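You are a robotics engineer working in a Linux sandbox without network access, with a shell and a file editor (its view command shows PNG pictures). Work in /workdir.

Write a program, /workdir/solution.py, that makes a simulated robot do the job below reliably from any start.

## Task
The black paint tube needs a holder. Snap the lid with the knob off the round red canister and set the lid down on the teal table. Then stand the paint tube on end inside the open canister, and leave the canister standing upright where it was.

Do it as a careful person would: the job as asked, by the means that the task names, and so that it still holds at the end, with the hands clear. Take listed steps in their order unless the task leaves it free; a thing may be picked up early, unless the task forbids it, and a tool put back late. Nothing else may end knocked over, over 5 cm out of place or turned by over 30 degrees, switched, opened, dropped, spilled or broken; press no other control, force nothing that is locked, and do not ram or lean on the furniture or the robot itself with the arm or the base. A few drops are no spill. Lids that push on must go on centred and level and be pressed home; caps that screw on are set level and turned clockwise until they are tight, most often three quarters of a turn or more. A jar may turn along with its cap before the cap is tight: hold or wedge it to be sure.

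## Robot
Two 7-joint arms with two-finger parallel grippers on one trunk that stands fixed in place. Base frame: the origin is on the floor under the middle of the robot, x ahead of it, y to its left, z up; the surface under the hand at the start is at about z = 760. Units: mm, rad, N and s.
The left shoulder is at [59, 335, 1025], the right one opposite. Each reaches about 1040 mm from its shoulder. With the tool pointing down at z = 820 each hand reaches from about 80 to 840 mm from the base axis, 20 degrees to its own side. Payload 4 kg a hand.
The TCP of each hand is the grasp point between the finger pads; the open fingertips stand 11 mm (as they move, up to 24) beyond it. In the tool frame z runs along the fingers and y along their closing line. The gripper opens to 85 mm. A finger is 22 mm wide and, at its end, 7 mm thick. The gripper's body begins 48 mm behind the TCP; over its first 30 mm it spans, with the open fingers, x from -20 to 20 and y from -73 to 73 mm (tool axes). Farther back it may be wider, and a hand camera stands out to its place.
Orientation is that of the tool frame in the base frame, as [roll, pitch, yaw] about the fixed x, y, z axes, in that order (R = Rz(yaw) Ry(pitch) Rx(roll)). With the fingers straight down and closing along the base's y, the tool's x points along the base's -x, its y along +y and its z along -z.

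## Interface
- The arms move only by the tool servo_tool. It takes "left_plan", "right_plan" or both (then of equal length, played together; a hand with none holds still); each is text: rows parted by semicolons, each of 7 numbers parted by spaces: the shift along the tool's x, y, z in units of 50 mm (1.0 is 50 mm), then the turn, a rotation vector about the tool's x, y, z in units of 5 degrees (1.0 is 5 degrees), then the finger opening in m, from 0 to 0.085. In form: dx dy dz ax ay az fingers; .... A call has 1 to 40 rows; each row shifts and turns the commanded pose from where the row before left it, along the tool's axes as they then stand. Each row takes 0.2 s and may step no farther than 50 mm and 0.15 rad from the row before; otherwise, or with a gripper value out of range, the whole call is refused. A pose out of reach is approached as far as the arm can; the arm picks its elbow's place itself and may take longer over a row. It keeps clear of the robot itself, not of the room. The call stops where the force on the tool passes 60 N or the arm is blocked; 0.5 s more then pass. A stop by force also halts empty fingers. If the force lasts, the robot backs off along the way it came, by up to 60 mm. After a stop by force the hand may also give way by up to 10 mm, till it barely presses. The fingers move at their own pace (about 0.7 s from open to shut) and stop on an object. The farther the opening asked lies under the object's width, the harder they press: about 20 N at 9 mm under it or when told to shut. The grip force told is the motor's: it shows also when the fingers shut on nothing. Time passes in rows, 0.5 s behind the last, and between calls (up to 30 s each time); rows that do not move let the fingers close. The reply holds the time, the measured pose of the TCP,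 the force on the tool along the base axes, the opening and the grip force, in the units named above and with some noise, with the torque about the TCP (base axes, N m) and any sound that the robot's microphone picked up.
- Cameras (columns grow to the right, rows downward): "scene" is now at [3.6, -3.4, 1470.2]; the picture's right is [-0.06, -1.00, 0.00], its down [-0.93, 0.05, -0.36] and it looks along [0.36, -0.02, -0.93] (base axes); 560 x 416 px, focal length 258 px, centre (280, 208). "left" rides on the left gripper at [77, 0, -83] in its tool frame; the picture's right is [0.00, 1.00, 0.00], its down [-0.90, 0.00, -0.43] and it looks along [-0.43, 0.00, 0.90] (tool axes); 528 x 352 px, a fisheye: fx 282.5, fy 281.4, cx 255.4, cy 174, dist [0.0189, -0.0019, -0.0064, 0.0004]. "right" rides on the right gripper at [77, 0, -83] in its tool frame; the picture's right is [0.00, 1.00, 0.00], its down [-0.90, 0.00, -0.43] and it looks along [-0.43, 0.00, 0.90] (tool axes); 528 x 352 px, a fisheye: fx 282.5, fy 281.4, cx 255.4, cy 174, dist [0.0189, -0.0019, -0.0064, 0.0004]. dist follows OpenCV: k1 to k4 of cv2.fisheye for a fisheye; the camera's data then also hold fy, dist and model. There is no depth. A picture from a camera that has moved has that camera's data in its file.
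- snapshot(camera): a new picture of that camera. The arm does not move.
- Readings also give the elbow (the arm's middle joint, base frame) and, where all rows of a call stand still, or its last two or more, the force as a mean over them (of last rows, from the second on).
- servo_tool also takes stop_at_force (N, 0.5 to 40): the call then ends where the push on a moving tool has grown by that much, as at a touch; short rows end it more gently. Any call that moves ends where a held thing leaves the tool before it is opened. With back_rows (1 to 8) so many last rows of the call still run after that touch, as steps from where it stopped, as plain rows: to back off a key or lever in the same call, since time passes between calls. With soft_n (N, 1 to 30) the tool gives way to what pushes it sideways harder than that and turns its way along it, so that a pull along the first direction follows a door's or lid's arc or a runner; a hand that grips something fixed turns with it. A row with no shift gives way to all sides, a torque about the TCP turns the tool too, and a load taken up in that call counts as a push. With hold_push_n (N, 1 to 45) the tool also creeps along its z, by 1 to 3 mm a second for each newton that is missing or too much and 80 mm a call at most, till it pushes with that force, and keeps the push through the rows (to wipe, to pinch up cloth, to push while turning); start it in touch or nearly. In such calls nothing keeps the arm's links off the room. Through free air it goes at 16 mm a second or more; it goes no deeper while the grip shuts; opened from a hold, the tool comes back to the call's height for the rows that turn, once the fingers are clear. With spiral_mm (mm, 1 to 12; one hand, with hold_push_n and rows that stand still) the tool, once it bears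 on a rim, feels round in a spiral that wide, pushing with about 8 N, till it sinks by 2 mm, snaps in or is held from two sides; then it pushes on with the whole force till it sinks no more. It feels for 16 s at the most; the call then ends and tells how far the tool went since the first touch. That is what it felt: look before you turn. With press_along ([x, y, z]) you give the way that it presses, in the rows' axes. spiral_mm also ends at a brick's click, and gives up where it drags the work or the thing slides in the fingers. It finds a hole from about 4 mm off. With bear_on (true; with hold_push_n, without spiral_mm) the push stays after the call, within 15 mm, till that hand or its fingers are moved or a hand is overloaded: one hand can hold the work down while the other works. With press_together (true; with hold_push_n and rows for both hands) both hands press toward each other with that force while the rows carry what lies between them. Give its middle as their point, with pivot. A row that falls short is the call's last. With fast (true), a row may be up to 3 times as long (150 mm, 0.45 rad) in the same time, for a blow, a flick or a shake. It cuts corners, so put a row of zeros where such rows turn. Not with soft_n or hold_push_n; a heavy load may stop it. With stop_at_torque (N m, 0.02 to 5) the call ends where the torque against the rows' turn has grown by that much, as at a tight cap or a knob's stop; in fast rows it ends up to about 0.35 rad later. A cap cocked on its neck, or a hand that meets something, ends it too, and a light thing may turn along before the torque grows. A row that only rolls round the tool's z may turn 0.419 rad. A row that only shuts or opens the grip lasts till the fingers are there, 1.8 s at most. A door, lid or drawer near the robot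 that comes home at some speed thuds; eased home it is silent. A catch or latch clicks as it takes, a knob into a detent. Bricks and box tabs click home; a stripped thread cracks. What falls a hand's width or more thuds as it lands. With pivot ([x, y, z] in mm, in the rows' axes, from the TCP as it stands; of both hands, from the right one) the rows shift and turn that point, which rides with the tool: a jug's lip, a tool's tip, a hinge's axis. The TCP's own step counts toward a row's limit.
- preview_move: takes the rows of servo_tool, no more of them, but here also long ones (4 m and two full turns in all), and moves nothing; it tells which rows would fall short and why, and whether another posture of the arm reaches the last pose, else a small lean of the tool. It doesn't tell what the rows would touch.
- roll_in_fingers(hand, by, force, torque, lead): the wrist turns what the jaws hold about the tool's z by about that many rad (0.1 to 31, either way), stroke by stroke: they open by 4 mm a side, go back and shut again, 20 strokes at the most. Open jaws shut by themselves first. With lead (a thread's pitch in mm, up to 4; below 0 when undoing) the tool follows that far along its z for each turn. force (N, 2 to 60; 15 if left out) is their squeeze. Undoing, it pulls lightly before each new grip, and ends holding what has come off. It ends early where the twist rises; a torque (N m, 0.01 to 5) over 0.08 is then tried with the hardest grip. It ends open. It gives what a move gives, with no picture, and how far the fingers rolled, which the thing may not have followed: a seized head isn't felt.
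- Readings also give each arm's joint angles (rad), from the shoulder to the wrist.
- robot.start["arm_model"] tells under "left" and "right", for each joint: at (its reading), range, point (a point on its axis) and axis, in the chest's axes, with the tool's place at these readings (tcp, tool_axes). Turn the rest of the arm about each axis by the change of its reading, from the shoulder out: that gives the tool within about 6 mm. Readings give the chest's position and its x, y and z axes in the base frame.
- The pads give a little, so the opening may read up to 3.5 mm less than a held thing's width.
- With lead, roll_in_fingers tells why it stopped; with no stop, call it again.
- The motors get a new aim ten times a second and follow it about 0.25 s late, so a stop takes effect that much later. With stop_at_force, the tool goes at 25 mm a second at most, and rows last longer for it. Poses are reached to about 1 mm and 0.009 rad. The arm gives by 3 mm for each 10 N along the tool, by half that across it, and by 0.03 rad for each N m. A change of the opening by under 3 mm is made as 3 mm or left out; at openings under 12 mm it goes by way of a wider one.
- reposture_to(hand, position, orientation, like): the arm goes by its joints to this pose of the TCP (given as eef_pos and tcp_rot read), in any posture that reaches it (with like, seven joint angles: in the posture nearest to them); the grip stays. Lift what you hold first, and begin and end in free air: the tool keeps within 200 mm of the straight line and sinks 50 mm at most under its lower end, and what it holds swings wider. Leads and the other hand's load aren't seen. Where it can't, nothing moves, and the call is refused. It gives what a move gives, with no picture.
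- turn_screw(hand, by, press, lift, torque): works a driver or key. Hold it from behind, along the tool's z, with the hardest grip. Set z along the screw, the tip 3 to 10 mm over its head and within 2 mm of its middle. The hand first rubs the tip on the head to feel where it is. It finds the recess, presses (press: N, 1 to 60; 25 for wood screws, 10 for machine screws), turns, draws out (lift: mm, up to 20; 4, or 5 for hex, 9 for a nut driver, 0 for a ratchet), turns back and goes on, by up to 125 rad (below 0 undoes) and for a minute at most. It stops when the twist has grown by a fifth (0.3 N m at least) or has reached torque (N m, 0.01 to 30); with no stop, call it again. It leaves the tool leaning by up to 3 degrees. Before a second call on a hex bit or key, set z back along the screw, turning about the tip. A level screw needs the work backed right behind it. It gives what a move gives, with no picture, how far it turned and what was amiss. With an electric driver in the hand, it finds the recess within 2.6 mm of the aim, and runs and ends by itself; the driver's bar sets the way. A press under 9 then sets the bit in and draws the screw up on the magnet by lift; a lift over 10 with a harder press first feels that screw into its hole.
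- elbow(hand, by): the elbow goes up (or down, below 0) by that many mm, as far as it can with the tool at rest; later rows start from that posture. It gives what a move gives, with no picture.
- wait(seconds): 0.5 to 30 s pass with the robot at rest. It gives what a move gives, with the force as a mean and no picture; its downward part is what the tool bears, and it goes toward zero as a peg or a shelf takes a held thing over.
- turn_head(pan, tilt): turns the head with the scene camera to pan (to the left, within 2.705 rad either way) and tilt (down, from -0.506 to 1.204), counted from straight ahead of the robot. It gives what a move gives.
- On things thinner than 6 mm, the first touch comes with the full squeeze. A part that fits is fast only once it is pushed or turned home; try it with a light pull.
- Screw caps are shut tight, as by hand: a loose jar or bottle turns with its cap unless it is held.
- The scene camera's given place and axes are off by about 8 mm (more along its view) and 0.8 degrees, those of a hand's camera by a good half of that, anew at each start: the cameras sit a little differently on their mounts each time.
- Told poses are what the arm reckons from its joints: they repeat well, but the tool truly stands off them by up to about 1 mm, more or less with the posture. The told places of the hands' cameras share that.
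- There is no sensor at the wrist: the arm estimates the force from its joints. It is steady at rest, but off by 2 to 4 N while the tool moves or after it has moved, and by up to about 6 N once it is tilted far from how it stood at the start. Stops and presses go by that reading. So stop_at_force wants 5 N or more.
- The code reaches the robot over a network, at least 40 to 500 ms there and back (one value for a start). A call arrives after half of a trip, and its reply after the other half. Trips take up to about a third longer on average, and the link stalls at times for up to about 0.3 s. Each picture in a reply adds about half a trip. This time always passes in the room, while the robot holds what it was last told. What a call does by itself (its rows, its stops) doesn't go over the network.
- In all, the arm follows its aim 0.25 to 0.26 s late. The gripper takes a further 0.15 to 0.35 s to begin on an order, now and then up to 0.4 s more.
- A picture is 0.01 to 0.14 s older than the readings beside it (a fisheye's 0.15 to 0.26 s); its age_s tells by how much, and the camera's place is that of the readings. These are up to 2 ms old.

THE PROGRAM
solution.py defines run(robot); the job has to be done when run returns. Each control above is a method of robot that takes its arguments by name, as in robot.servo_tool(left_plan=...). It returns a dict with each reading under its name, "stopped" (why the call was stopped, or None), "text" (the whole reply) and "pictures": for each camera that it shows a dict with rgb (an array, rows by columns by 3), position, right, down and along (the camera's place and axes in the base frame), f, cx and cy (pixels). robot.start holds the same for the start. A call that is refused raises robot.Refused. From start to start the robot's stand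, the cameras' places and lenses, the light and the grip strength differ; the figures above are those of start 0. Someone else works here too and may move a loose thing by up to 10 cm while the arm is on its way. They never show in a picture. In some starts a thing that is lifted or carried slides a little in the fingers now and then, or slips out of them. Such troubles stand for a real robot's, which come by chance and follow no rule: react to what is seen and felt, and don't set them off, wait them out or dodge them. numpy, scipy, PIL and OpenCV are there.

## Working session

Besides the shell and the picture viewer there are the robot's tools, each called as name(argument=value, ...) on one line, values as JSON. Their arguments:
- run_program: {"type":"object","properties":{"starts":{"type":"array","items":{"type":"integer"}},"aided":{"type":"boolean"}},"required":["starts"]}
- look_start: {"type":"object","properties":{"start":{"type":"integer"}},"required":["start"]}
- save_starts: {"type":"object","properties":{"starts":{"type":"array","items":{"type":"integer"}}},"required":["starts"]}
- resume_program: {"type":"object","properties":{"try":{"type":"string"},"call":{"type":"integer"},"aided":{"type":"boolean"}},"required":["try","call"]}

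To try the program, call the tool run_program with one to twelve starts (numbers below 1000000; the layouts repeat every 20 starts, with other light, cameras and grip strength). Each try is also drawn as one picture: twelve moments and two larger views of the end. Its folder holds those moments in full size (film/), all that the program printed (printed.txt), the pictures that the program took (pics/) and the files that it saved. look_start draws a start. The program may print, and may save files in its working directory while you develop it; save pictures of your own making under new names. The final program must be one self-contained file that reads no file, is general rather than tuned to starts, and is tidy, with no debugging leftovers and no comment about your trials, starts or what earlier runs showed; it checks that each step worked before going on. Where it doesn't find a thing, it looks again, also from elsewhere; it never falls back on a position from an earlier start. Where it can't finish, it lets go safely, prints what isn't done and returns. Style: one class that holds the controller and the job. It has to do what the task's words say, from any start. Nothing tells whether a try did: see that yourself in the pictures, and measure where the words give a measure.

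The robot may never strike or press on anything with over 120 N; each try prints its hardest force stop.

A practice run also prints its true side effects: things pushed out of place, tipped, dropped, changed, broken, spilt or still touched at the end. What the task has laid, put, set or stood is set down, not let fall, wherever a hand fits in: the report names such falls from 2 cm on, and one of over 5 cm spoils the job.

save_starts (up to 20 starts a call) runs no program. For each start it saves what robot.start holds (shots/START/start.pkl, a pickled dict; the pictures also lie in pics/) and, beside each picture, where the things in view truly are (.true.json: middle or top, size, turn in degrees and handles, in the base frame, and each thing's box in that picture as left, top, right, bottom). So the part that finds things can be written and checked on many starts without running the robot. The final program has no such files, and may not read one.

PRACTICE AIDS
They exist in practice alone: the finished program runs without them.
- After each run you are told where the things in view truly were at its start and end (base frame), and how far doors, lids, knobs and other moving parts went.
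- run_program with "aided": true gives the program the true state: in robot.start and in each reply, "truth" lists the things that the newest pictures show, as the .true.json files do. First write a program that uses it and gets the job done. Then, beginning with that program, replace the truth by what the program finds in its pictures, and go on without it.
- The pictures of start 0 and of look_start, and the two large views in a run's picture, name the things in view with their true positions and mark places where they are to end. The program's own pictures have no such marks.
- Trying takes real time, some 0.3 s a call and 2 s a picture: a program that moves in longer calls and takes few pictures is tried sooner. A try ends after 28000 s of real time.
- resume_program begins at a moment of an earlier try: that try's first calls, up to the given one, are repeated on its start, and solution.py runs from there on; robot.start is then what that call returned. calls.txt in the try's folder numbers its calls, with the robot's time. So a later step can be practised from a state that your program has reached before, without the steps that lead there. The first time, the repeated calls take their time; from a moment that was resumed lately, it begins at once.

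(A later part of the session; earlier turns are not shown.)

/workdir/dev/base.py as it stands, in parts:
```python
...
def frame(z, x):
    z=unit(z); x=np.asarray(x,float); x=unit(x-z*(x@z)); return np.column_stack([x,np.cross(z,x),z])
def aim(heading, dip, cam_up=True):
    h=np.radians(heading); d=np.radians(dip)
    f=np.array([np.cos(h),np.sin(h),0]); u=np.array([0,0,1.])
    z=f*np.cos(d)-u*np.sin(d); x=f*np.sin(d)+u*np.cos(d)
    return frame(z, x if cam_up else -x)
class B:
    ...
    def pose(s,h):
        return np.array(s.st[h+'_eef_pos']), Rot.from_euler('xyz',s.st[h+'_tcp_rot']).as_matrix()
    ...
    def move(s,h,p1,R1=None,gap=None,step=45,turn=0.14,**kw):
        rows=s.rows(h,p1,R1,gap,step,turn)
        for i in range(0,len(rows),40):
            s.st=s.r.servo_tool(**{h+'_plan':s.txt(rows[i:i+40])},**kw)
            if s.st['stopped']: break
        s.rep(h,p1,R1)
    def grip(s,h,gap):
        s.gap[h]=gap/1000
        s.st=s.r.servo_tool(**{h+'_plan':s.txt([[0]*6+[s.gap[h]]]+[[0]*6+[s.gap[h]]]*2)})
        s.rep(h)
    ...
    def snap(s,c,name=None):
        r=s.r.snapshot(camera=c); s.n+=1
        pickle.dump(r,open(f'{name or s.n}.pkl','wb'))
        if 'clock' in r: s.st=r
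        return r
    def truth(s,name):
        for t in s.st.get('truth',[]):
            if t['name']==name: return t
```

View /workdir/v/a.png

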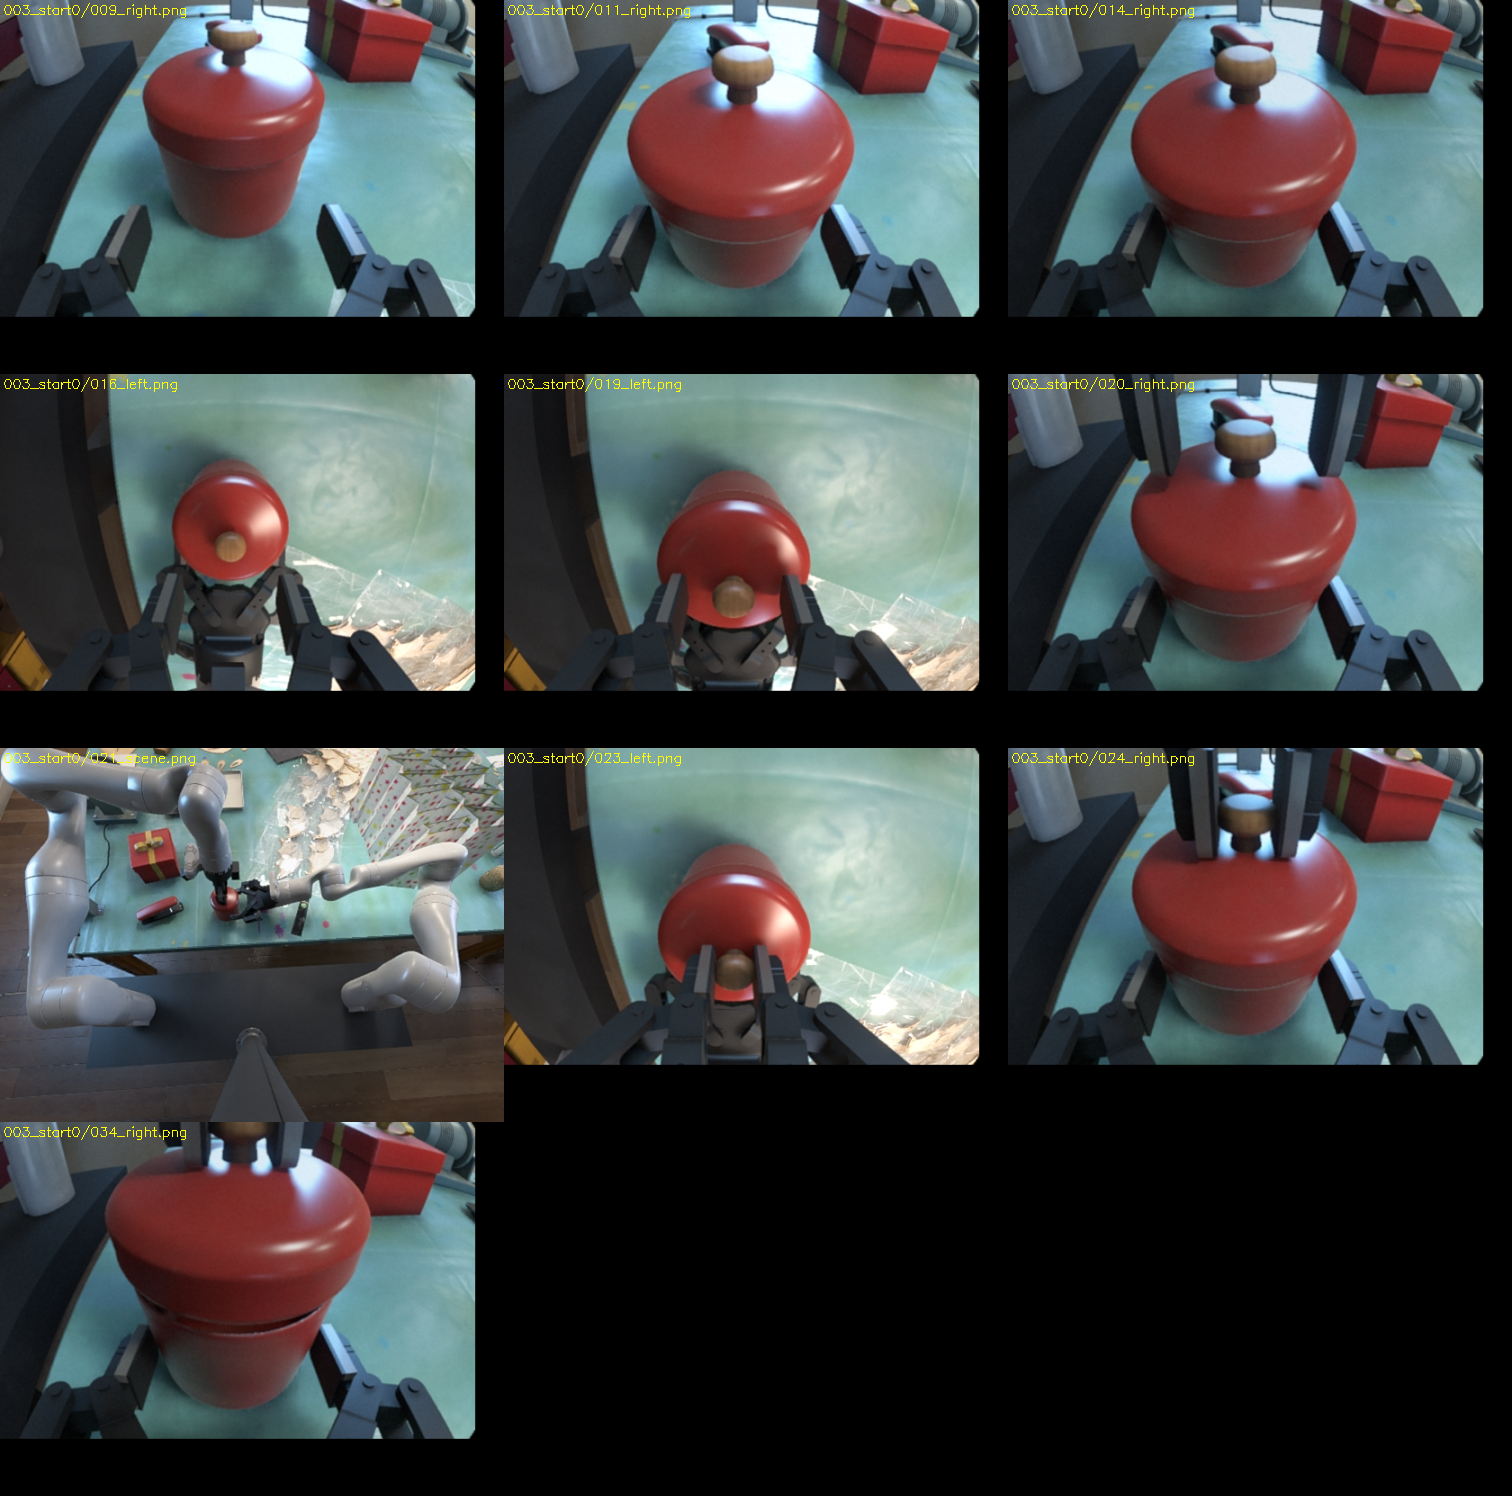

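```bash
cd /workdir; cat > dev/e3.py <<'EOF'
def run(robot):
    b=B(robot)
    c=np.array(b.truth('canister')['centre']); 
    K=frame([0,0,-1],[-1,0,0])
    b.move('left',[c[0],c[1],930],K,gap=50)
    b.move('left',[c[0],c[1],875],K,stop_at_force=8)
    b.grip('left',0)
    for i in range(8):
        p,R=b.pose('left')
        b.move('left',p+[0,0,1.0 if i<4 else 5]); print([l for l in b.st['text'].split('\n') if not l.startswith(('left_','right_','chest','head','clock'))])
        b.snap('scene'); print(b.truth('canister'),b.truth('lid'))
EOF
cat dev/base.py dev/e3.py > solution.py
cat > /tmp/a.py <<'EOF'
import sys; sys.path.insert(0,'dev')
from base import *; from kin import *
rng=np.random.default_rng(0)
for c in [(370,60),(320,110),(420,110)]:
  for hd,dip in [(90,20),(90,30),(70,30)]:
    R=aim(hd,dip); f=np.array([np.cos(np.radians(hd)),np.sin(np.radians(hd)),0]); p=np.array([*c,798])-27*f
    sols=[]
    for i in range(40):
        q0=np.array([-0.3,0.6,-0.5,2.1,0,0,0])+rng.normal(size=7)*[0.4,0.3,0.6,0.1,1.5,1,1.5]
        q,e=ik('right',p,R,q0,w=0.05)
        if e<1: sols.append((fk('right',q,True)[2][3],q))
    sols.sort(key=lambda s:-s[0][2])
    print(c,hd,dip)
    for e,q in sols[:3]+sols[10:12]: print('   ',e,q)
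EOF
python3 /tmp/a.py
```

```text
(370, 60) 90 20
    [ 428.94 -254.47 1212.63] [ 0.22  1.11 -0.01  2.22  1.29 -1.26  0.19]
    [ 432.27 -270.25 1211.75] [ 0.17  1.11 -0.07  2.22  1.29 -1.21  0.21]
    [ 420.34 -219.05 1211.73] [ 0.31  1.11  0.11  2.22  1.27 -1.37  0.16]
    [ 447.54 -401.39 1172.58] [-0.17  1.22 -0.51  2.21  1.29 -0.78  0.35]
    [ 447.68 -413.05 1165.97] [-0.2   1.24 -0.55  2.2   1.29 -0.74  0.37]
(370, 60) 90 30
    [ 386.84 -220.78 1266.34] [ 0.34  0.96  0.06  2.25  1.24 -1.11  0.05]
    [ 382.03 -205.68 1265.51] [ 0.38  0.96  0.12  2.25  1.24 -1.16  0.03]
    [ 398.68 -260.6  1264.76] [ 0.22  0.97 -0.1   2.24  1.24 -0.99  0.1 ]
    [ 423.33 -364.07 1234.45] [-0.08  1.06 -0.5   2.23 -1.96  0.66 -2.86]
    [ 424.76 -371.61 1230.57] [-0.1   1.07 -0.53  2.23  1.17 -0.63  0.29]
(370, 60) 70 30
    [ 376.56 -157.81 1242.14] [ 0.51  1.03  0.03  2.51  0.64 -1.38  0.25]
    [ 382.79 -169.5  1241.93] [ 0.48  1.03 -0.02  2.51  0.63 -1.35  0.28]
    [ 399.88 -203.5  1238.3 ] [ 0.37  1.04 -0.15  2.51  0.59 -1.28  0.39]
    [ 306.87  -46.53 1214.06] [ 0.87  1.1   0.5   2.53 -2.43  1.65  3.05]
    [ 306.87  -46.53 1214.06] [ 0.87  1.1   0.5   2.53 -2.43  1.65  3.05]
(320, 110) 90 20
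    [ 373.81 -109.   1197.39] [ 0.63  1.14  0.24  2.32  1.05 -1.56  0.16]
    [ 433.82 -238.86 1195.26] [ 0.25  1.16 -0.23  2.31  1.05 -1.17  0.4 ]
    [ 441.82 -262.62 1188.44] [ 0.19  1.18 -0.31  2.3   1.03 -1.09  0.44]
    [ 458.55 -326.45 1159.95] [ 0.02  1.25 -0.52  2.3  -2.16  0.9  -2.55]
    [ 458.96 -328.43 1158.77] [ 0.02  1.25 -0.52  2.3   0.98 -0.9   0.59]
(320, 110) 90 30
    [ 371.51 -176.93 1262.77] [ 0.47  0.97 -0.04  2.33  0.99 -1.1   0.17]
    [ 394.63 -221.84 1255.94] [ 0.33  0.99 -0.23  2.32 -2.2   0.96 -2.86]
    [ 398.98 -230.73 1253.59] [ 0.3   1.   -0.27  2.32  0.94 -0.94  0.3 ]
    [ 421.23 -279.94 1234.85] [ 0.15  1.05 -0.46  2.32  0.86 -0.8   0.45]
    [ 421.79 -281.25 1234.2 ] [ 0.15  1.06 -0.47  2.32  0.85 -0.79  0.46]
(320, 110) 70 30
    [ 422.04 -194.61 1191.28] [ 0.37  1.17 -0.55  2.53  0.21 -1.31  0.7 ]
    [ 422.05 -194.62 1191.27] [ 0.37  1.17 -0.55  2.53  0.21 -1.31  0.7 ]
    [ 422.05 -194.62 1191.27] [ 0.37  1.17 -0.55  2.53  0.21 -1.31  0.7 ]
    [ 422.07 -194.65 1191.25] [ 0.37  1.17 -0.55  2.53  0.21 -1.31  0.7 ]
    [ 424.36 -197.93 1188.89] [ 0.36  1.18 -0.56  2.53  0.2  -1.31  0.71]
(420, 110) 90 20
    [ 415.13 -213.35 1218.14] [ 0.33  1.09  0.01  2.03  1.25 -1.22 -0.02]
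    [ 412.1  -204.45 1218.1 ] [ 0.36  1.09  0.04  2.03  1.25 -1.25 -0.04]
    [ 411.39 -202.41 1218.06] [ 0.36  1.09  0.05  2.03  1.24 -1.26 -0.04]
    [ 395.03 -158.9  1213.43] [ 0.49  1.1   0.22  2.04 -1.94  1.4   3.05]
    [ 430.14 -262.37 1213.29] [ 0.2   1.11 -0.17  2.02  1.29 -1.07  0.03]
(420, 110) 90 30
    [ 383.37 -206.68 1264.22] [ 0.38  0.97 -0.    2.04  1.27 -1.   -0.15]
    [ 391.79 -228.29 1262.85] [ 0.31  0.97 -0.09  2.04  1.28 -0.93 -0.12]
    [ 398.91 -247.29 1260.17] [ 0.26  0.98 -0.17  2.04  1.28 -0.87 -0.1 ]
    [ 433.98 -356.27 1216.05] [-0.05  1.11 -0.62  2.03 -1.87  0.49 -3.05]
    [ 437.92 -371.35 1205.35] [-0.09  1.14 -0.69  2.03 -1.88  0.43 -3.01]
(420, 110) 70 30
    [ 356.35 -151.64 1264.52] [ 0.56  0.96  0.    2.3   0.63 -1.15  0.08]
    [ 344.27 -132.55 1264.19] [ 0.62  0.96  0.09  2.31  0.64 -1.19  0.02]
    [ 366.8  -168.78 1263.51] [ 0.5   0.97 -0.08  2.3  -2.54  1.11 -3.  ]
    [ 395.82 -219.51 1253.11] [ 0.33  1.   -0.29  2.3   0.54 -1.01  0.32]
    [ 399.76 -226.89 1250.72] [ 0.31  1.01 -0.33  2.3  -2.62  1.   -2.79]
```

run_program(starts=[0], aided=true)

```text
start 0: the program ran to its end; ended at 16 s after 19 calls; force stops 0; side effects: oval tin/cap is still touched; picture: runs/004_start0/film.png
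truly, at the start (base frame, mm): canister middle [370.0, 60.0, 800.0], turned 90.0 degrees; paint tube middle [329.0, -190.0, 775.0], turned 160.0 degrees; oval tin top [370.0, 60.0, 764.0], turned 90.0 degrees; craft kit in cellophane middle [554.0, -258.0, 768.0], turned 68.0 degrees; lid middle [370.0, 60.0, 848.0], turned 90.0 degrees; craft kit in cellophane middle [535.0, -131.0, 765.0], turned 66.0 degrees; box lid middle [570.0, 300.0, 857.0], turned 102.0 degrees; stapler arm middle [369.0, 281.0, 801.0], turned to -0.0 degrees (shut 0.0, open 9.0); paper gift bag middle [558.0, -556.0, 874.0]; paper gift bag middle [462.0, -564.0, 874.0]; craft kit in cellophane middle [677.0, -320.0, 773.0], turned 75.0 degrees; gift box middle [570.0, 300.0, 808.0], turned 102.0 degrees; craft kit in cellophane middle [691.0, -177.0, 771.0], turned 66.0 degrees; stapler middle [370.0, 280.0, 776.0], turned 110.0 degrees; paper gift bag middle [637.0, -558.0, 874.0]; paper gift bag middle [707.0, -552.0, 874.0]
truly, at the end (base frame, mm): canister middle [370.0, 60.0, 800.0], turned 90.0 degrees; paint tube middle [329.0, -190.0, 775.0], turned 160.0 degrees; oval tin top [370.0, 60.0, 764.0], turned 90.0 degrees; lid middle [370.0, 61.0, 871.0], turned 90.0 degrees; stapler arm middle [369.0, 281.0, 801.0], turned to -0.0 degrees (shut 0.0, open 9.0); stapler middle [370.0, 280.0, 776.0], turned 110.0 degrees; craft kit in cellophane middle [554.0, -258.0, 768.0], turned 68.0 degrees; craft kit in cellophane middle [535.0, -131.0, 765.0], turned 66.0 degrees; box lid middle [570.0, 300.0, 857.0], turned 102.0 degrees; gift box middle [570.0, 300.0, 808.0], turned 102.0 degrees; paper gift bag middle [558.0, -556.0, 874.0]; paper gift bag middle [462.0, -564.0, 874.0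]; craft kit in cellophane middle [677.0, -320.0, 773.0], turned 75.0 degrees; craft kit in cellophane middle [691.0, -177.0, 771.0], turned 66.0 degrees; paper gift bag middle [637.0, -558.0, 874.0]; paper gift bag middle [707.0, -552.0, 874.0]
truly, parts that move: stapler arm turns from 0 (shut) to 9 (open) degrees: -0 at the start, -0 to -0 on the way, -0 at the end
 the tool's z of: [1.745, -6.283]"]
{'name': 'canister', 'centre': [370.0, 60.0, 800.0], 'size': [86.0, 86.0, 80.0], 'yaw': 90.0, 'tilt': 0, 'foot_top_z': [760.0, 840.0]} {'name': 'lid', 'centre': [370.0, 60.0, 850.0], 'size': [91.0, 91.0, 44.0], 'yaw': 90.0, 'tilt': 0, 'foot_top_z': [828.0, 872.0], 'handles': [[370.0, 60.0, 868.0]]}
t=12.2 left [370.   60.4 883.7] err [-0.1  0.2  0. ] F [-0.7, 0.6, -0.9] M [0.02, -0.18, 0.02] gap 20.8 20.0 q [0.126, 0.609, -0.874, 1.852, 0.567, 0.953, 1.885] stop None []
["left joints allow a turn about the tool's z of: [1.745, -6.283]"]
{'name': 'canister', 'centre': [370.0, 60.0, 800.0], 'size': [86.0, 86.0, 80.0], 'yaw': 90.0, 'tilt': 0, 'foot_top_z': [760.0, 840.0]} {'name': 'lid', 'centre': [370.0, 60.0, 855.0], 'size': [91.0, 91.0, 44.0], 'yaw': 90.0, 'tilt': 0, 'foot_top_z': [833.0, 877.0], 'handles': [[370.0, 60.0, 873.0]]}
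t=13.4 left [370.1  60.3 889.1] err [ 0.1 -0.1  0.4] F [-1.2, 1.0, -0.1] M [-0.06, -0.27, -0.02] gap 20.8 20.1 q [0.12, 0.6, -0.883, 1.845, 0.559, 0.965, 1.892] stop None []
["left joints allow a turn about the tool's z of: [1.745, -6.283]"]
{'name': 'canister', 'centre': [370.0, 60.0, 800.0], 'size': [86.0, 86.0, 80.0], 'yaw': 90.0, 'tilt': 0, 'foot_top_z': [760.0, 840.0]} {'name': 'lid', 'centre': [370.0, 60.0, 861.0], 'size': [91.0, 91.0, 44.0], 'yaw': 90.0, 'tilt': 0, 'foot_top_z': [839.0, 882.0], 'handles': [[370.0, 60.0, 878.0]]}
t=14.6 left [370.9  60.4 894.4] err [0.8 0.1 0.3] F [-1.7, 1.0, 0.2] M [-0.15, -0.44, 0.0] gap 20.8 19.4 q [0.115, 0.593, -0.89, 1.834, 0.55, 0.979, 1.901] stop None []
["left joints allow a turn about the tool's z of: [1.745, -6.283]"]
{'name': 'canister', 'centre': [370.0, 60.0, 800.0], 'size': [86.0, 86.0, 80.0], 'yaw': 90.0, 'tilt': 0, 'foot_top_z': [760.0, 840.0]} {'name': 'lid', 'centre': [371.0, 60.0, 866.0], 'size': [91.0, 91.0, 44.0], 'yaw': 90.0, 'tilt': 0, 'foot_top_z': [844.0, 888.0], 'handles': [[371.0, 60.0, 883.0]]}
t=15.8 left [370.2  60.5 899.5] err [-0.7  0.1  0.1] F [-0.3, 1.1, -1.4] M [-0.09, -0.1, 0.01] gap 20.8 20.0 q [0.11, 0.586, -0.897, 1.829, 0.541, 0.991, 1.908] stop None []
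["left joints allow a turn about the tool's z of: [1.745, -6.283]"]
{'name': 'canister', 'centre': [370.0, 60.0, 800.0], 'size': [86.0, 86.0, 80.0], 'yaw': 90.0, 'tilt': 0, 'foot_top_z': [760.0, 840.0]} {'name': 'lid', 'centre': [370.0, 60.0, 871.0], 'size': [91.0, 91.0, 44.0], 'yaw': 90.0, 'tilt': 0, 'foot_top_z': [849.0, 893.0], 'handles': [[370.0, 60.0, 888.0]]}
```

```bash
cd /workdir; cut -c1-330 runs/004_start0/printed.txt | head -16
```

```text
t=1.6 left [369.8  59.8 929.7] err [-0.2 -0.2 -0.3] rot [ 0.21 -0.   -0.02] F [0.6, 0.9, 0.6] M [-0.03, 0.11, -0.12] gap 50.4 0.2 q [0.087, 0.546, -0.932, 1.778, 0.496, 1.075, 1.946] stop None []
t=4.5 left [370.1  60.7 874.6] err [ 0.1  0.7 -0.4] rot [0.03 0.   0.02] F [-1.6, 0.9, 0.4] M [-0.08, -0.24, 0.06] gap 50.4 0.1 q [0.136, 0.623, -0.86, 1.862, 0.585, 0.93, 1.873] stop None []
t=6.4 left [370.3  60.1 875.9]  F [-0.9, 1.0, 2.2] M [-0.08, -0.12, 0.04] gap 21.2 20.1 q [0.134, 0.621, -0.862, 1.861, 0.583, 0.932, 1.873] stop None []
t=7.3 left [370.3  60.1 875.9] err [ 0.  0. -1.] F [-0.6, 0.5, -0.3] M [-0.05, -0.13, 0.02] gap 21.2 20.3 q [0.134, 0.621, -0.862, 1.862, 0.583, 0.932, 1.873] stop None []
["left joints allow a turn about the tool's z of: [1.745, -6.283]"]
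{'name': 'canister', 'centre': [370.0, 60.0, 800.0], 'size': [86.0, 86.0, 80.0], 'yaw': 90.0, 'tilt': 0, 'foot_top_z': [760.0, 840.0]} {'name': 'lid', 'centre': [370.0, 60.0, 847.0], 'size': [91.0, 91.0, 44.0], 'yaw': 90.0, 'tilt': 0, 'foot_top_z': [825.0, 869.0], 'handles': [[370.0, 60.0, 865.0]]}
t=8.6 left [370.1  60.2 876.7] err [-0.2  0.1 -0.2] F [-0.6, 0.2, -0.7] M [-0.01, -0.13, 0.02] gap 21.2 20.1 q [0.134, 0.62, -0.864, 1.861, 0.581, 0.934, 1.874] stop None []
["left joints allow a turn about the tool's z of: [1.745, -6.283]"]
{'name': 'canister', 'centre': [370.0, 60.0, 800.0], 'size': [86.0, 86.0, 80.0], 'yaw': 90.0, 'tilt': 0, 'foot_top_z': [760.0, 840.0]} {'name': 'lid', 'centre': [370.0, 60.0, 848.0], 'size': [91.0, 91.0, 44.0], 'yaw': 90.0, 'tilt': 0, 'foot_top_z': [826.0, 870.0], 'handles': [[370.0, 60.0, 866.0]]}
t=9.8 left [370.1  60.  877.8] err [ 0.  -0.2  0.1] F [-0.1, 0.0, -0.2] M [0.03, -0.12, 0.01] gap 20.8 19.0 q [0.133, 0.618, -0.866, 1.859, 0.579, 0.937, 1.876] stop None []
["left joints allow a turn about the tool's z of: [1.745, -6.283]"]
{'name': 'canister', 'centre': [370.0, 60.0, 800.0], 'size': [86.0, 86.0, 80.0], 'yaw': 90.0, 'tilt': 0, 'foot_top_z': [760.0, 840.0]} {'name': 'lid', 'centre': [370.0, 60.0, 849.0], 'size': [91.0, 91.0, 44.0], 'yaw': 90.0, 'tilt': 0, 'foot_top_z': [827.0, 871.0], 'handles': [[370.0, 60.0, 867.0]]}
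t=11.0 left [370.1  60.2 878.7] err [ 0.   0.2 -0.1] F [-0.2, 0.0, -0.8] M [0.03, -0.16, 0.01] gap 20.8 19.6 q [0.133, 0.616, -0.867, 1.857, 0.578, 0.939, 1.878] stop None []
["left joints allow a turn about the tool's z of: [1.745, -6.283]"]
{'name': 'canister', 'centre': [370.0, 60.0, 800.0], 'size': [86.0, 86.0, 80.0], 'yaw': 90.0, 'tilt': 0, 'foot_top_z': [760.0, 840.0]} {'name': 'lid', 'centre': [370.0, 60.0, 850.0], 'size': [91.0, 91.0, 44.0], 'yaw': 90.0, 'tilt': 0, 'foot_top_z': [828.0, 872.0], 'handles': [[370.0, 60.0, 868.0]]}
t=12.2 left [370.   60.4 883.7] err [-0.1  0.2  0. ] F [-0.7, 0.6, -0.9] M [0.02, -0.18, 0.02] gap 20.8 20.0 q [0.126, 0.609, -0.874, 1.852, 0.567, 0.953, 1.885] stop None []
```

```bash
cd /workdir; cat > dev/e3.py <<'EOF'
def extra(b): 
    print([l for l in b.st['text'].split('\n') if not l.startswith(('left_','right_','chest','head','clock','left joints'))])
def run(robot):
    b=B(robot)
    c=np.array(b.truth('canister')['centre']); 
    K=frame([0,0,-1],[-1,0,0])
    p,_=b.pose('right'); b.move('right',[420,-250,1050])
    b.move('left',[c[0],c[1],960],K,gap=40)
    b.snap('left'); c=np.array(b.truth('lid')['centre'])
    b.move('left',[c[0],c[1],879],K); extra(b)
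    b.grip('left',0); extra(b)
    b.snap('left'); print(b.truth('canister'),b.truth('lid'))
    for dz in (1,2,4,25):
        p,R=b.pose('left')
        b.move('left',p+[0,0,dz],step=5); extra(b)
        b.snap('scene'); print([(t['name'],t['centre'],t['tilt']) for t in (b.truth('canister'),b.truth('lid')) if t])
EOF
cat dev/base.py dev/e3.py > solution.py
```

```text
(no output)
```

run_program(starts=[1,2,3], aided=true)

```text
start 1: the program ran to its end; ended at 14 s after 14 calls; force stops 0; side effects: oval tin/cap is still touched; picture: runs/005_start1/film.png
truly, at the start (base frame, mm): canister middle [420.0, 110.0, 800.0], turned 90.0 degrees; paint tube middle [379.0, -140.0, 775.0], turned 160.0 degrees; lid middle [420.0, 110.0, 848.0], turned 90.0 degrees; stapler arm middle [419.0, 331.0, 801.0], turned to -0.0 degrees (shut 0.0, open 9.0); box lid middle [620.0, 350.0, 857.0], turned 102.0 degrees; stapler middle [420.0, 330.0, 776.0], turned 110.0 degrees; craft kit in cellophane middle [585.0, -81.0, 765.0], turned 66.0 degrees; gift box middle [620.0, 350.0, 808.0], turned 102.0 degrees; craft kit in cellophane middle [604.0, -208.0, 768.0], turned 68.0 degrees
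truly, at the end (base frame, mm): canister middle [420.0, 110.0, 800.0], turned 90.0 degrees; paint tube middle [379.0, -140.0, 775.0], turned 160.0 degrees; oval tin top [420.0, 110.0, 764.0], turned 90.0 degrees; lid middle [420.0, 110.0, 880.0], turned 90.0 degrees; stapler arm middle [419.0, 331.0, 801.0], turned to -0.0 degrees (shut 0.0, open 9.0); stapler middle [420.0, 330.0, 776.0], turned 110.0 degrees; box lid middle [620.0, 350.0, 857.0], turned 102.0 degrees; craft kit in cellophane middle [585.0, -81.0, 765.0], turned 66.0 degrees; gift box middle [620.0, 350.0, 808.0], turned 102.0 degrees; paper gift bag middle [512.0, -514.0, 874.0]; craft kit in cellophane middle [604.0, -208.0, 768.0], turned 68.0 degrees; paper gift bag middle [608.0, -506.0, 874.0]; paper gift bag middle [687.0, -508.0, 874.0]; craft kit in cellophane middle [727.0, -270.0, 773.0], turned 75.0 degrees; paper gift bag middle [534.0, -647.0, 874.0]
truly, parts that move: stapler arm turns from 0 (shut) to 9 (open) degrees: -0 at the start, -0 to -0 on the way, -0 at the end
t=1.6 right [ 420.3 -249.9 1049.8] err [ 0.3  0.1 -0.2] F [0.2, 0.5, 0.9] M [-0.05, 0.21, -0.04] gap 85.3 0.0 q [-0.098, 0.175, -0.37, 1.669, 0.063, 1.309, 2.857] stop None []
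t=3.3 left [419.5 110.  960.2] err [-0.5  0.   0.2] rot [0.21 0.   0.09] F [-0.1, -0.5, 0.2] M [0.19, 0.11, 0.0] gap 40.5 0.0 q [-0.106, 0.546, -0.998, 1.691, 0.496, 1.182, 2.117] stop None []
t=5.0 left [420.  110.1 878.7] err [ 0.   0.1 -0.3] rot [-0.32  0.17 -0.26] F [0.1, 0.6, -0.2] M [0.06, 0.0, -0.05] gap 40.5 0.1 q [-0.051, 0.658, -0.908, 1.82, 0.613, 0.974, 2.03] stop None []
[]
t=6.8 left [420.  110.3 878.6]  F [0.0, 0.8, -0.2] M [0.04, -0.04, -0.05] gap 20.4 32.9 q [-0.051, 0.658, -0.908, 1.82, 0.613, 0.972, 2.03] stop None []
['heard: pop']
{'name': 'canister', 'centre': [420.0, 110.0, 800.0], 'size': [86.0, 86.0, 80.0], 'yaw': 90.0, 'tilt': 0, 'foot_top_z': [760.0, 840.0]} {'name': 'lid', 'centre': [420.0, 110.0, 848.0], 'size': [91.0, 91.0, 44.0], 'yaw': 90.0, 'tilt': 0, 'foot_top_z': [826.0, 870.0], 'handles': [[420.0, 110.0, 865.0]]}
t=8.2 left [420.3 110.1 880. ] err [ 0.3 -0.2  0.4] F [-0.1, 0.9, 0.2] M [0.0, -0.12, 0.05] gap 20.4 32.8 q [-0.052, 0.654, -0.909, 1.819, 0.611, 0.976, 2.032] stop None []
[]
[('canister', [420.0, 110.0, 800.0], 0), ('lid', [420.0, 110.0, 849.0], 0)]
t=9.6 left [420.2 110.  882.1] err [-0.1 -0.1  0.1] F [0.4, 0.6, -0.9] M [0.06, 0.04, 0.03] gap 20.4 32.4 q [-0.054, 0.653, -0.913, 1.815, 0.606, 0.981, 2.035] stop None []
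[]
[('canister', [420.0, 110.0, 800.0], 0), ('lid', [420.0, 110.0, 851.0], 0)]
t=11.0 left [420.  110.2 886.3] err [-0.2  0.2  0.2] F [0.4, 0.6, -0.9] M [0.11, 0.12, -0.01] gap 20.4 32.8 q [-0.059, 0.646, -0.918, 1.812, 0.599, 0.991, 2.04] stop None []
[]
[('canister', [420.0, 110.0, 800.0], 0), ('lid', [420.0, 110.0, 855.0], 0)]
t=13.2 left [420.3 109.9 910.9] err [ 0.3 -0.3 -0.4] F [-0.1, 0.3, 0.0] M [-0.01, -0.06, -0.21] gap 20.4 32.6 q [-0.08, 0.613, -0.951, 1.773, 0.56, 1.052, 2.073] stop None []
[]
[('canister', [420.0, 110.0, 800.0], 0), ('lid', [420.0, 110.0, 880.0], 0)]

start 2: the program ran to its end; ended at 14 s after 14 calls; force stops 0; side effects: oval tin/cap is still touched; picture: runs/005_start2/film.png
truly, at the start (base frame, mm): canister middle [370.0, 110.0, 800.0], turned 90.0 degrees; paint tube middle [329.0, -140.0, 775.0], turned 160.0 degrees; lid middle [370.0, 110.0, 848.0], turned 90.0 degrees; stapler arm middle [370.0, 331.0, 801.0], turned to -0.0 degrees (shut 0.0, open 9.0); box lid middle [570.0, 350.0, 857.0], turned 102.0 degrees; stapler middle [370.0, 330.0, 776.0], turned 110.0 degrees; craft kit in cellophane middle [535.0, -81.0, 765.0], turned 66.0 degrees; gift box middle [570.0, 350.0, 808.0], turned 102.0 degrees; craft kit in cellophane middle [554.0, -208.0, 768.0], turned 68.0 degrees
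truly, at the end (base frame, mm): canister middle [370.0, 110.0, 800.0], turned 90.0 degrees; paint tube middle [329.0, -140.0, 775.0], turned 160.0 degrees; oval tin top [370.0, 110.0, 764.0], turned 90.0 degrees; lid middle [371.0, 110.0, 880.0], turned 90.0 degrees; stapler arm middle [370.0, 331.0, 801.0], turned to -0.0 degrees (shut 0.0, open 9.0); stapler middle [370.0, 330.0, 776.0], turned 110.0 degrees; box lid middle [570.0, 350.0, 857.0], turned 102.0 degrees; craft kit in cellophane middle [554.0, -208.0, 768.0], turned 68.0 degrees; paper gift bag middle [461.0, -514.0, 874.0]; craft kit in cellophane middle [535.0, -81.0, 765.0], turned 66.0 degrees; gift box middle [570.0, 350.0, 808.0], turned 102.0 degrees; paper gift bag middle [558.0, -507.0, 874.0]; paper gift bag middle [637.0, -509.0, 874.0]; craft kit in cellophane middle [677.0, -270.0, 773.0], turned 75.0 degrees; paper gift bag middle [707.0, -502.0, 874.0]; craft kit in cellophane middle [691.0, -127.0, 771.0], turned 66.0 degrees
truly, parts that move: stapler arm turns from 0 (shut) to 9 (open) degrees: -0 at the start, -0 to -0 on the way, -0 at the end
t=1.5 right [ 419.  -250.6 1050.4] err [-1.  -0.6  0.4] F [1.6, 1.3, 0.3] M [-0.27, 0.47, 0.02] gap 85.0 0.0 q [0.005, 0.162, -0.243, 1.672, 0.038, 1.309, 2.887] stop None []
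t=3.4 left [370.2 109.9 959.3] err [ 0.2 -0.1 -0.7] rot [ 0.21 -0.23  0.09] F [-1.7, 0.4, 1.5] M [-0.16, -0.36, 0.02] gap 40.2 0.1 q [0.319, 0.293, -0.38, 1.836, 0.129, 1.037, 2.389] stop None []
t=5.1 left [368.7 110.  879.3] err [-1.3  0.   0.3] rot [-0.21  0.17 -0.38] F [-1.4, -3.1, 1.6] M [0.31, -0.11, 0.19] gap 40.2 0.1 q [0.34, 0.421, -0.363, 1.969, 0.199, 0.787, 2.334] stop None []
[]
t=7.1 left [369.  110.3 879.3]  F [-0.5, -3.5, 1.7] M [0.36, -0.05, 0.08] gap 20.3 33.0 q [0.339, 0.421, -0.363, 1.97, 0.199, 0.785, 2.334] stop None []
['heard: pop']
{'name': 'canister', 'centre': [370.0, 110.0, 800.0], 'size': [86.0, 86.0, 80.0], 'yaw': 90.0, 'tilt': 0, 'foot_top_z': [760.0, 840.0]} {'name': 'lid', 'centre': [370.0, 110.0, 848.0], 'size': [91.0, 91.0, 44.0], 'yaw': 90.0, 'tilt': 0, 'foot_top_z': [826.0, 870.0], 'handles': [[370.0, 110.0, 865.0]]}
t=8.4 left [369.7 109.7 880.9] err [ 0.7 -0.6  0.6] F [-0.9, -1.1, 2.2] M [0.02, 0.13, 0.17] gap 20.3 32.9 q [0.339, 0.419, -0.363, 1.965, 0.199, 0.792, 2.334] stop None []
[]
[('canister', [370.0, 110.0, 800.0], 0), ('lid', [371.0, 110.0, 849.0], 0)]
t=9.8 left [369.3 109.8 882.8] err [-0.4  0.1 -0.1] F [0.2, -0.9, 1.2] M [-0.06, 0.17, 0.1] gap 20.3 32.8 q [0.337, 0.415, -0.365, 1.963, 0.195, 0.798, 2.335] stop None []
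[]
[('canister', [370.0, 110.0, 800.0], 0), ('lid', [370.0, 110.0, 851.0], 0)]
t=11.2 left [369.2 109.7 886.5] err [-0.1 -0.1 -0.3] F [0.7, 1.3, -0.4] M [-0.36, 0.12, -0.03] gap 20.3 33.2 q [0.333, 0.407, -0.368, 1.958, 0.192, 0.808, 2.339] stop None []
[]
[('canister', [370.0, 110.0, 800.0], 0), ('lid', [370.0, 110.0, 855.0], 0)]
t=13.3 left [369.9 109.8 911.9] err [0.7 0.1 0.4] F [0.6, -2.0, -0.6] M [0.33, 0.14, 0.07] gap 20.3 32.8 q [0.314, 0.367, -0.387, 1.92, 0.169, 0.887, 2.361] stop None []
[]
[('canister', [370.0, 110.0, 800.0], 0), ('lid', [371.0, 110.0, 880.0], 0)]

start 3: the program ran to its end; ended at 11 s after 14 calls; force stops 0; side effects: oval tin/cap is still touched; picture: runs/005_start3/film.png
truly, at the start (base frame, mm): canister middle [320.0, 110.0, 800.0], turned 90.0 degrees; paint tube middle [279.0, -140.0, 775.0], turned 160.0 degrees; lid middle [320.0, 110.0, 848.0], turned 90.0 degrees; box lid middle [520.0, 350.0, 857.0], turned 102.0 degrees; stapler arm middle [319.0, 331.0, 801.0], turned to -0.0 degrees (shut 0.0, open 9.0); craft kit in cellophane middle [485.0, -81.0, 765.0], turned 66.0 degrees; gift box middle [520.0, 350.0, 808.0], turned 102.0 degrees; craft kit in cellophane middle [504.0, -208.0, 768.0], turned 68.0 degrees; stapler middle [320.0, 330.0, 776.0], turned 110.0 degrees; craft kit in cellophane middle [641.0, -127.0, 771.0], turned 66.0 degrees; craft kit in cellophane middle [627.0, -270.0, 773.0], turned 75.0 degrees; paper gift bag middle [508.0, -506.0, 874.0]
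truly, at the end (base frame, mm): canister middle [320.0, 110.0, 800.0], turned 90.0 degrees; paint tube middle [279.0, -140.0, 775.0], turned 160.0 degrees; oval tin top [320.0, 110.0, 764.0], turned 90.0 degrees; lid middle [320.0, 110.0, 880.0], turned 90.0 degrees; stapler arm middle [319.0, 331.0, 801.0], turned to -0.0 degrees (shut 0.0, open 9.0); stapler middle [320.0, 330.0, 776.0], turned 110.0 degrees; craft kit in cellophane middle [504.0, -208.0, 768.0], turned 68.0 degrees; box lid middle [520.0, 350.0, 857.0], turned 102.0 degrees; paper gift bag middle [412.0, -514.0, 874.0]; paper gift bag middle [508.0, -506.0, 874.0]; craft kit in cellophane middle [485.0, -81.0, 765.0], turned 66.0 degrees; gift box middle [520.0, 350.0, 808.0], turned 102.0 degrees; paper gift bag middle [587.0, -508.0, 874.0]; craft kit in cellophane middle [627.0, -270.0, 773.0], turned 75.0 degrees; paper gift bag middle [657.0, -502.0, 874.0]; craft kit in cellophane middle [641.0, -127.0, 771.0], turned 66.0 degrees
truly, parts that move: stapler arm turns from 0 (shut) to 9 (open) degrees: -0 at the start, -0 to -0 on the way, -0 at the end
t=1.4 right [ 419.4 -249.9 1050.1] err [-0.6  0.1  0.1] F [0.4, 0.9, -0.8] M [-0.05, 0.03, 0.01] gap 85.1 0.1 q [-0.211, 0.188, -0.513, 1.665, 0.094, 1.312, 2.824] stop None []
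t=3.1 left [319.9 109.9 960.3] err [-0.1 -0.1  0.3] rot [-0.09  0.11  0.21] F [-0.7, -1.3, 0.0] M [0.19, -0.26, -0.13] gap 40.3 0.1 q [0.161, 0.237, -0.646, 1.941, 0.164, 1.016, 2.258] stop None []
t=4.3 left [320.2 109.7 878.9] err [ 0.2 -0.3 -0.1] rot [ 0.09 -0.11 -0.32] F [-1.3, -0.7, 1.4] M [0.15, -0.26, -0.26] gap 40.3 0.1 q [0.248, 0.387, -0.585, 2.082, 0.312, 0.756, 2.119] stop None []
[]
t=6.1 left [320.  109.9 879.2]  F [-1.3, -0.6, 1.2] M [0.09, -0.27, -0.23] gap 20.4 28.8 q [0.246, 0.386, -0.585, 2.084, 0.312, 0.754, 2.119] stop None []
[]
{'name': 'canister', 'centre': [320.0, 110.0, 800.0], 'size': [86.0, 86.0, 80.0], 'yaw': 90.0, 'tilt': 0, 'foot_top_z': [760.0, 840.0]} {'name': 'lid', 'centre': [320.0, 110.0, 848.0], 'size': [91.0, 91.0, 44.0], 'yaw': 90.0, 'tilt': 0, 'foot_top_z': [826.0, 870.0], 'handles': [[320.0, 110.0, 865.0]]}
t=7.1 left [320.1 109.8 880.2] err [ 0.1 -0.1  0. ] F [-0.9, -0.1, 1.0] M [-0.1, -0.08, -0.19] gap 20.4 28.2 q [0.244, 0.384, -0.586, 2.082, 0.311, 0.757, 2.121] stop None []
['heard: pop']
[('canister', [320.0, 110.0, 800.0], 0), ('lid', [320.0, 110.0, 849.0], 0)]
t=8.1 left [320.6 110.4 882.5] err [0.5 0.6 0.3] F [0.5, -1.6, 0.3] M [0.27, 0.15, 0.04] gap 20.4 29.2 q [0.239, 0.379, -0.59, 2.079, 0.305, 0.766, 2.128] stop None []
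[]
[('canister', [320.0, 110.0, 800.0], 0), ('lid', [321.0, 111.0, 851.0], 0)]
t=9.1 left [320.4 110.2 886. ] err [-0.2 -0.2 -0.5] F [1.5, -0.2, -0.4] M [0.05, 0.23, -0.27] gap 20.4 29.0 q [0.236, 0.372, -0.595, 2.073, 0.298, 0.777, 2.133] stop None []
[]
[('canister', [320.0, 110.0, 800.0], 0), ('lid', [320.0, 111.0, 855.0], 0)]
t=10.8 left [320.3 110.  911. ] err [-0.1 -0.2  0. ] F [-0.6, 0.1, 0.0] M [-0.06, -0.03, -0.22] gap 20.4 28.9 q [0.202, 0.323, -0.625, 2.033, 0.253, 0.857, 2.176] stop None []
[]
[('canister', [320.0, 110.0, 800.0], 0), ('lid', [320.0, 110.0, 880.0], 0)]
```

```bash
cd /workdir; cat > dev/e4.py <<'EOF'
def extra(b): 
    print([l for l in b.st['text'].split('\n') if not l.startswith(('left_','right_','chest','head','clock','left joints'))])
def show(b,c='scene'):
    b.snap(c); print([(t['name'],t['centre'],t['tilt'],t['yaw'],t['foot_top_z']) for t in (b.truth('canister'),b.truth('lid'),b.truth('paint tube')) if t])
def run(robot):
    b=B(robot)
    c=np.array(b.truth('canister')['centre']); t=np.array(b.truth('paint tube')['centre'])
    K=frame([0,0,-1],[-1,0,0])
    b.move('right',[480,-330,1100])
    b.move('left',[c[0],c[1],960],K,gap=40)
    b.move('left',[c[0],c[1],878],K); extra(b)
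    b.grip('left',0); extra(b)
    b.move('left',[c[0],c[1],910],K,step=8); extra(b); show(b,'left')
    s=c+[150,50,0]
    b.move('left',[s[0],s[1],910],K); show(b,'left')
    b.move('left',[s[0],s[1],822],K); show(b,'left')
    b.move('left',[s[0],s[1],806],K,step=2,stop_at_force=6); extra(b); show(b,'left')
    b.grip('left',40); extra(b)
    b.move('left',[s[0],s[1],950],K); show(b,'left')
    phi=65
    cap=np.array([np.cos(np.radians(-20)),np.sin(np.radians(-20)),0])
    P=aim(-20,phi,cam_up=False)
    g=t+cap*(69.5-97); g[2]=776
    tcp=g-P[:,2]*12.5
    b.move('left',tcp+[20,0,130],K,gap=60); show(b,'left')
    b.move('left',tcp+[0,0,80],P); show(b,'left')
    b.move('left',tcp+[0,0,15],P); show(b,'left')
    b.move('left',tcp,P,stop_at_force=8); show(b,'left')
    b.grip('left',0); extra(b); show(b,'left')
    b.move('left',tcp+[0,0,30],P,step=10); extra(b); show(b,'left')
    b.move('left',tcp+[60,60,180],P); extra(b); show(b,'left')
    Q=aim(-90,90-phi)
    top=np.array([c[0],c[1],764+97])-Q[:,2]*12.5
    b.move('left',top+[0,-60,110],Q); extra(b); show(b,'left'); show(b)
    b.move('left',top+[0,0,100],Q); extra(b); show(b,'left'); show(b,'right')
    b.move('left',top+[0,0,10],Q); extra(b); show(b,'left')
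    b.move('left',top+[0,0,-8],Q,step=2,stop_at_force=5); extra(b); show(b,'left')
    b.grip('left',60); extra(b); show(b,'left')
    p,R=b.pose('left')
    b.move('left',p-Q[:,2]*80,Q); extra(b); show(b,'left')
    b.st=robot.wait(seconds=2); show(b)
EOF
cat dev/base.py dev/e4.py > solution.py
```

```text
(no output)
```

run_program(starts=[0], aided=true)

```text
start 0: the program ran to its end; ended at 48 s after 45 calls; force stops 0; side effects: none; picture: runs/006_start0/film.png
truly, at the start (base frame, mm): canister middle [370.0, 60.0, 800.0], turned 90.0 degrees; paint tube middle [329.0, -190.0, 775.0], turned 160.0 degrees; oval tin top [370.0, 60.0, 764.0], turned 90.0 degrees; craft kit in cellophane middle [554.0, -258.0, 768.0], turned 68.0 degrees; lid middle [370.0, 60.0, 848.0], turned 90.0 degrees; craft kit in cellophane middle [535.0, -131.0, 765.0], turned 66.0 degrees; box lid middle [570.0, 300.0, 857.0], turned 102.0 degrees; stapler arm middle [369.0, 281.0, 801.0], turned to -0.0 degrees (shut 0.0, open 9.0); paper gift bag middle [558.0, -556.0, 874.0]; paper gift bag middle [462.0, -564.0, 874.0]; craft kit in cellophane middle [677.0, -320.0, 773.0], turned 75.0 degrees; gift box middle [570.0, 300.0, 808.0], turned 102.0 degrees; craft kit in cellophane middle [691.0, -177.0, 771.0], turned 66.0 degrees; stapler middle [370.0, 280.0, 776.0], turned 110.0 degrees; paper gift bag middle [637.0, -558.0, 874.0]; paper gift bag middle [707.0, -552.0, 874.0]
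truly, at the end (base frame, mm): canister middle [370.0, 59.0, 800.0], turned 90.0 degrees; paint tube middle [370.0, 61.0, 833.0], turned -101.0 degrees; oval tin top [370.0, 59.0, 764.0], turned 90.0 degrees; stapler arm middle [369.0, 281.0, 801.0], turned to -0.0 degrees (shut 0.0, open 9.0); lid middle [520.0, 109.0, 782.0], turned 90.0 degrees; stapler middle [370.0, 280.0, 776.0], turned 110.0 degrees; box lid middle [570.0, 300.0, 857.0], turned 102.0 degrees; gift box middle [570.0, 300.0, 808.0], turned 102.0 degrees; paper gift bag middle [558.0, -556.0, 874.0]; paper gift bag middle [462.0, -564.0, 874.0]; craft kit in cellophane middle [554.0, -258.0, 768.0], turned 68.0 degrees; paper gift bag middle [637.0, -558.0, 874.0]; craft kit in cellophane middle [535.0, -131.0, 765.0], turned 66.0 degrees; paper gift bag middle [707.0, -552.0, 874.0]; craft kit in cellophane middle [677.0, -320.0, 773.0], turned 75.0 degrees; paper gift bag middle [780.0, -533.0, 874.0]
truly, parts that move: stapler arm turns from 0 (shut) to 9 (open) degrees: -0 at the start, -0 to -0 on the way, -0 at the end
2, -0.5] M [-0.13, -0.16, 0.63] gap 35.6 19.7 q [-0.894, 1.08, -1.368, 2.26, -0.262, 0.291, 1.688] stop None []
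[]
[('canister', [370.0, 59.0, 800.0], 0, 90.0, [760.0, 840.0]), ('lid', [520.0, 109.0, 782.0], 0, 90.0, [760.0, 804.0]), ('paint tube', [370.0, 60.0, 933.0], 89, -83.0, [863.0, 1003.0])]
[('canister', [370.0, 59.0, 800.0], 0, 90.0, [760.0, 840.0]), ('lid', [520.0, 109.0, 782.0], 0, 90.0, [760.0, 804.0]), ('paint tube', [370.0, 60.0, 933.0], 89, -83.0, [863.0, 1003.0])]
t=38.7 left [369.3  70.5 875.8] err [-0.7  -0.83 -0.48] rot [ 0.2   0.04 -0.21] F [-2.2, -1.6, 0.6] M [0.01, -0.13, 0.6] gap 35.6 19.5 q [-0.819, 1.3, -1.185, 2.29, -0.122, 0.134, 1.799] stop None []
[]
[('canister', [370.0, 59.0, 800.0], 0, 90.0, [760.0, 840.0]), ('lid', [520.0, 109.0, 782.0], 0, 90.0, [760.0, 804.0]), ('paint tube', [369.0, 59.0, 843.0], 89, -86.0, [773.0, 912.0])]
t=41.3 left [369.8  71.6 866.9] err [-0.2   0.27  8.62] rot [ 0.08 -0.04  0.01] F [-2.1, -1.0, 1.0] M [-0.3, -0.09, 0.68] gap 35.6 19.2 q [-0.819, 1.325, -1.166, 2.286, -0.103, 0.126, 1.81] stop stopped in row 8 (left hand): the force on the tool changed by as much as was asked; the commanded pose now lies on the row's line, as far along as the tool got []
["stopped in row 8 (left hand): the force on the tool changed by as much as was asked; the commanded pose now lies on the row's line, as far along as the tool got"]
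[('canister', [370.0, 59.0, 800.0], 0, 90.0, [760.0, 840.0]), ('lid', [520.0, 109.0, 782.0], 0, 90.0, [760.0, 804.0]), ('paint tube', [370.0, 60.0, 834.0], 89, -91.0, [764.0, 903.0])]
t=43.5 left [369.9  71.5 866.9]  F [-2.2, -1.0, 0.4] M [-0.26, -0.06, 0.65] gap 60.8 0.0 q [-0.819, 1.325, -1.166, 2.286, -0.105, 0.127, 1.81] stop None []
[]
[('canister', [370.0, 59.0, 800.0], 0, 90.0, [760.0, 840.0]), ('lid', [520.0, 109.0, 782.0], 0, 90.0, [760.0, 804.0]), ('paint tube', [370.0, 61.0, 833.0], 90, -101.0, [764.0, 903.0])]
t=45.0 left [370.7 144.3 900.6] err [ 0.8   0.3  -0.11] rot [ 0.08 -0.09  0.06] F [-2.0, 0.3, 0.2] M [-0.16, -0.15, 0.57] gap 60.8 0.0 q [-1.052, 1.223, -1.215, 2.248, -0.086, 0.408, 1.796] stop None []
[]
[('canister', [370.0, 59.0, 800.0], 0, 90.0, [760.0, 840.0]), ('lid', [520.0, 109.0, 782.0], 0, 90.0, [760.0, 804.0]), ('paint tube', [370.0, 61.0, 833.0], 90, -101.0, [764.0, 903.0])]
[('canister', [370.0, 59.0, 800.0], 0, 90.0, [760.0, 840.0]), ('lid', [520.0, 109.0, 782.0], 0, 90.0, [760.0, 804.0]), ('paint tube', [370.0, 61.0, 833.0], 90, -101.0, [764.0, 903.0])]
```

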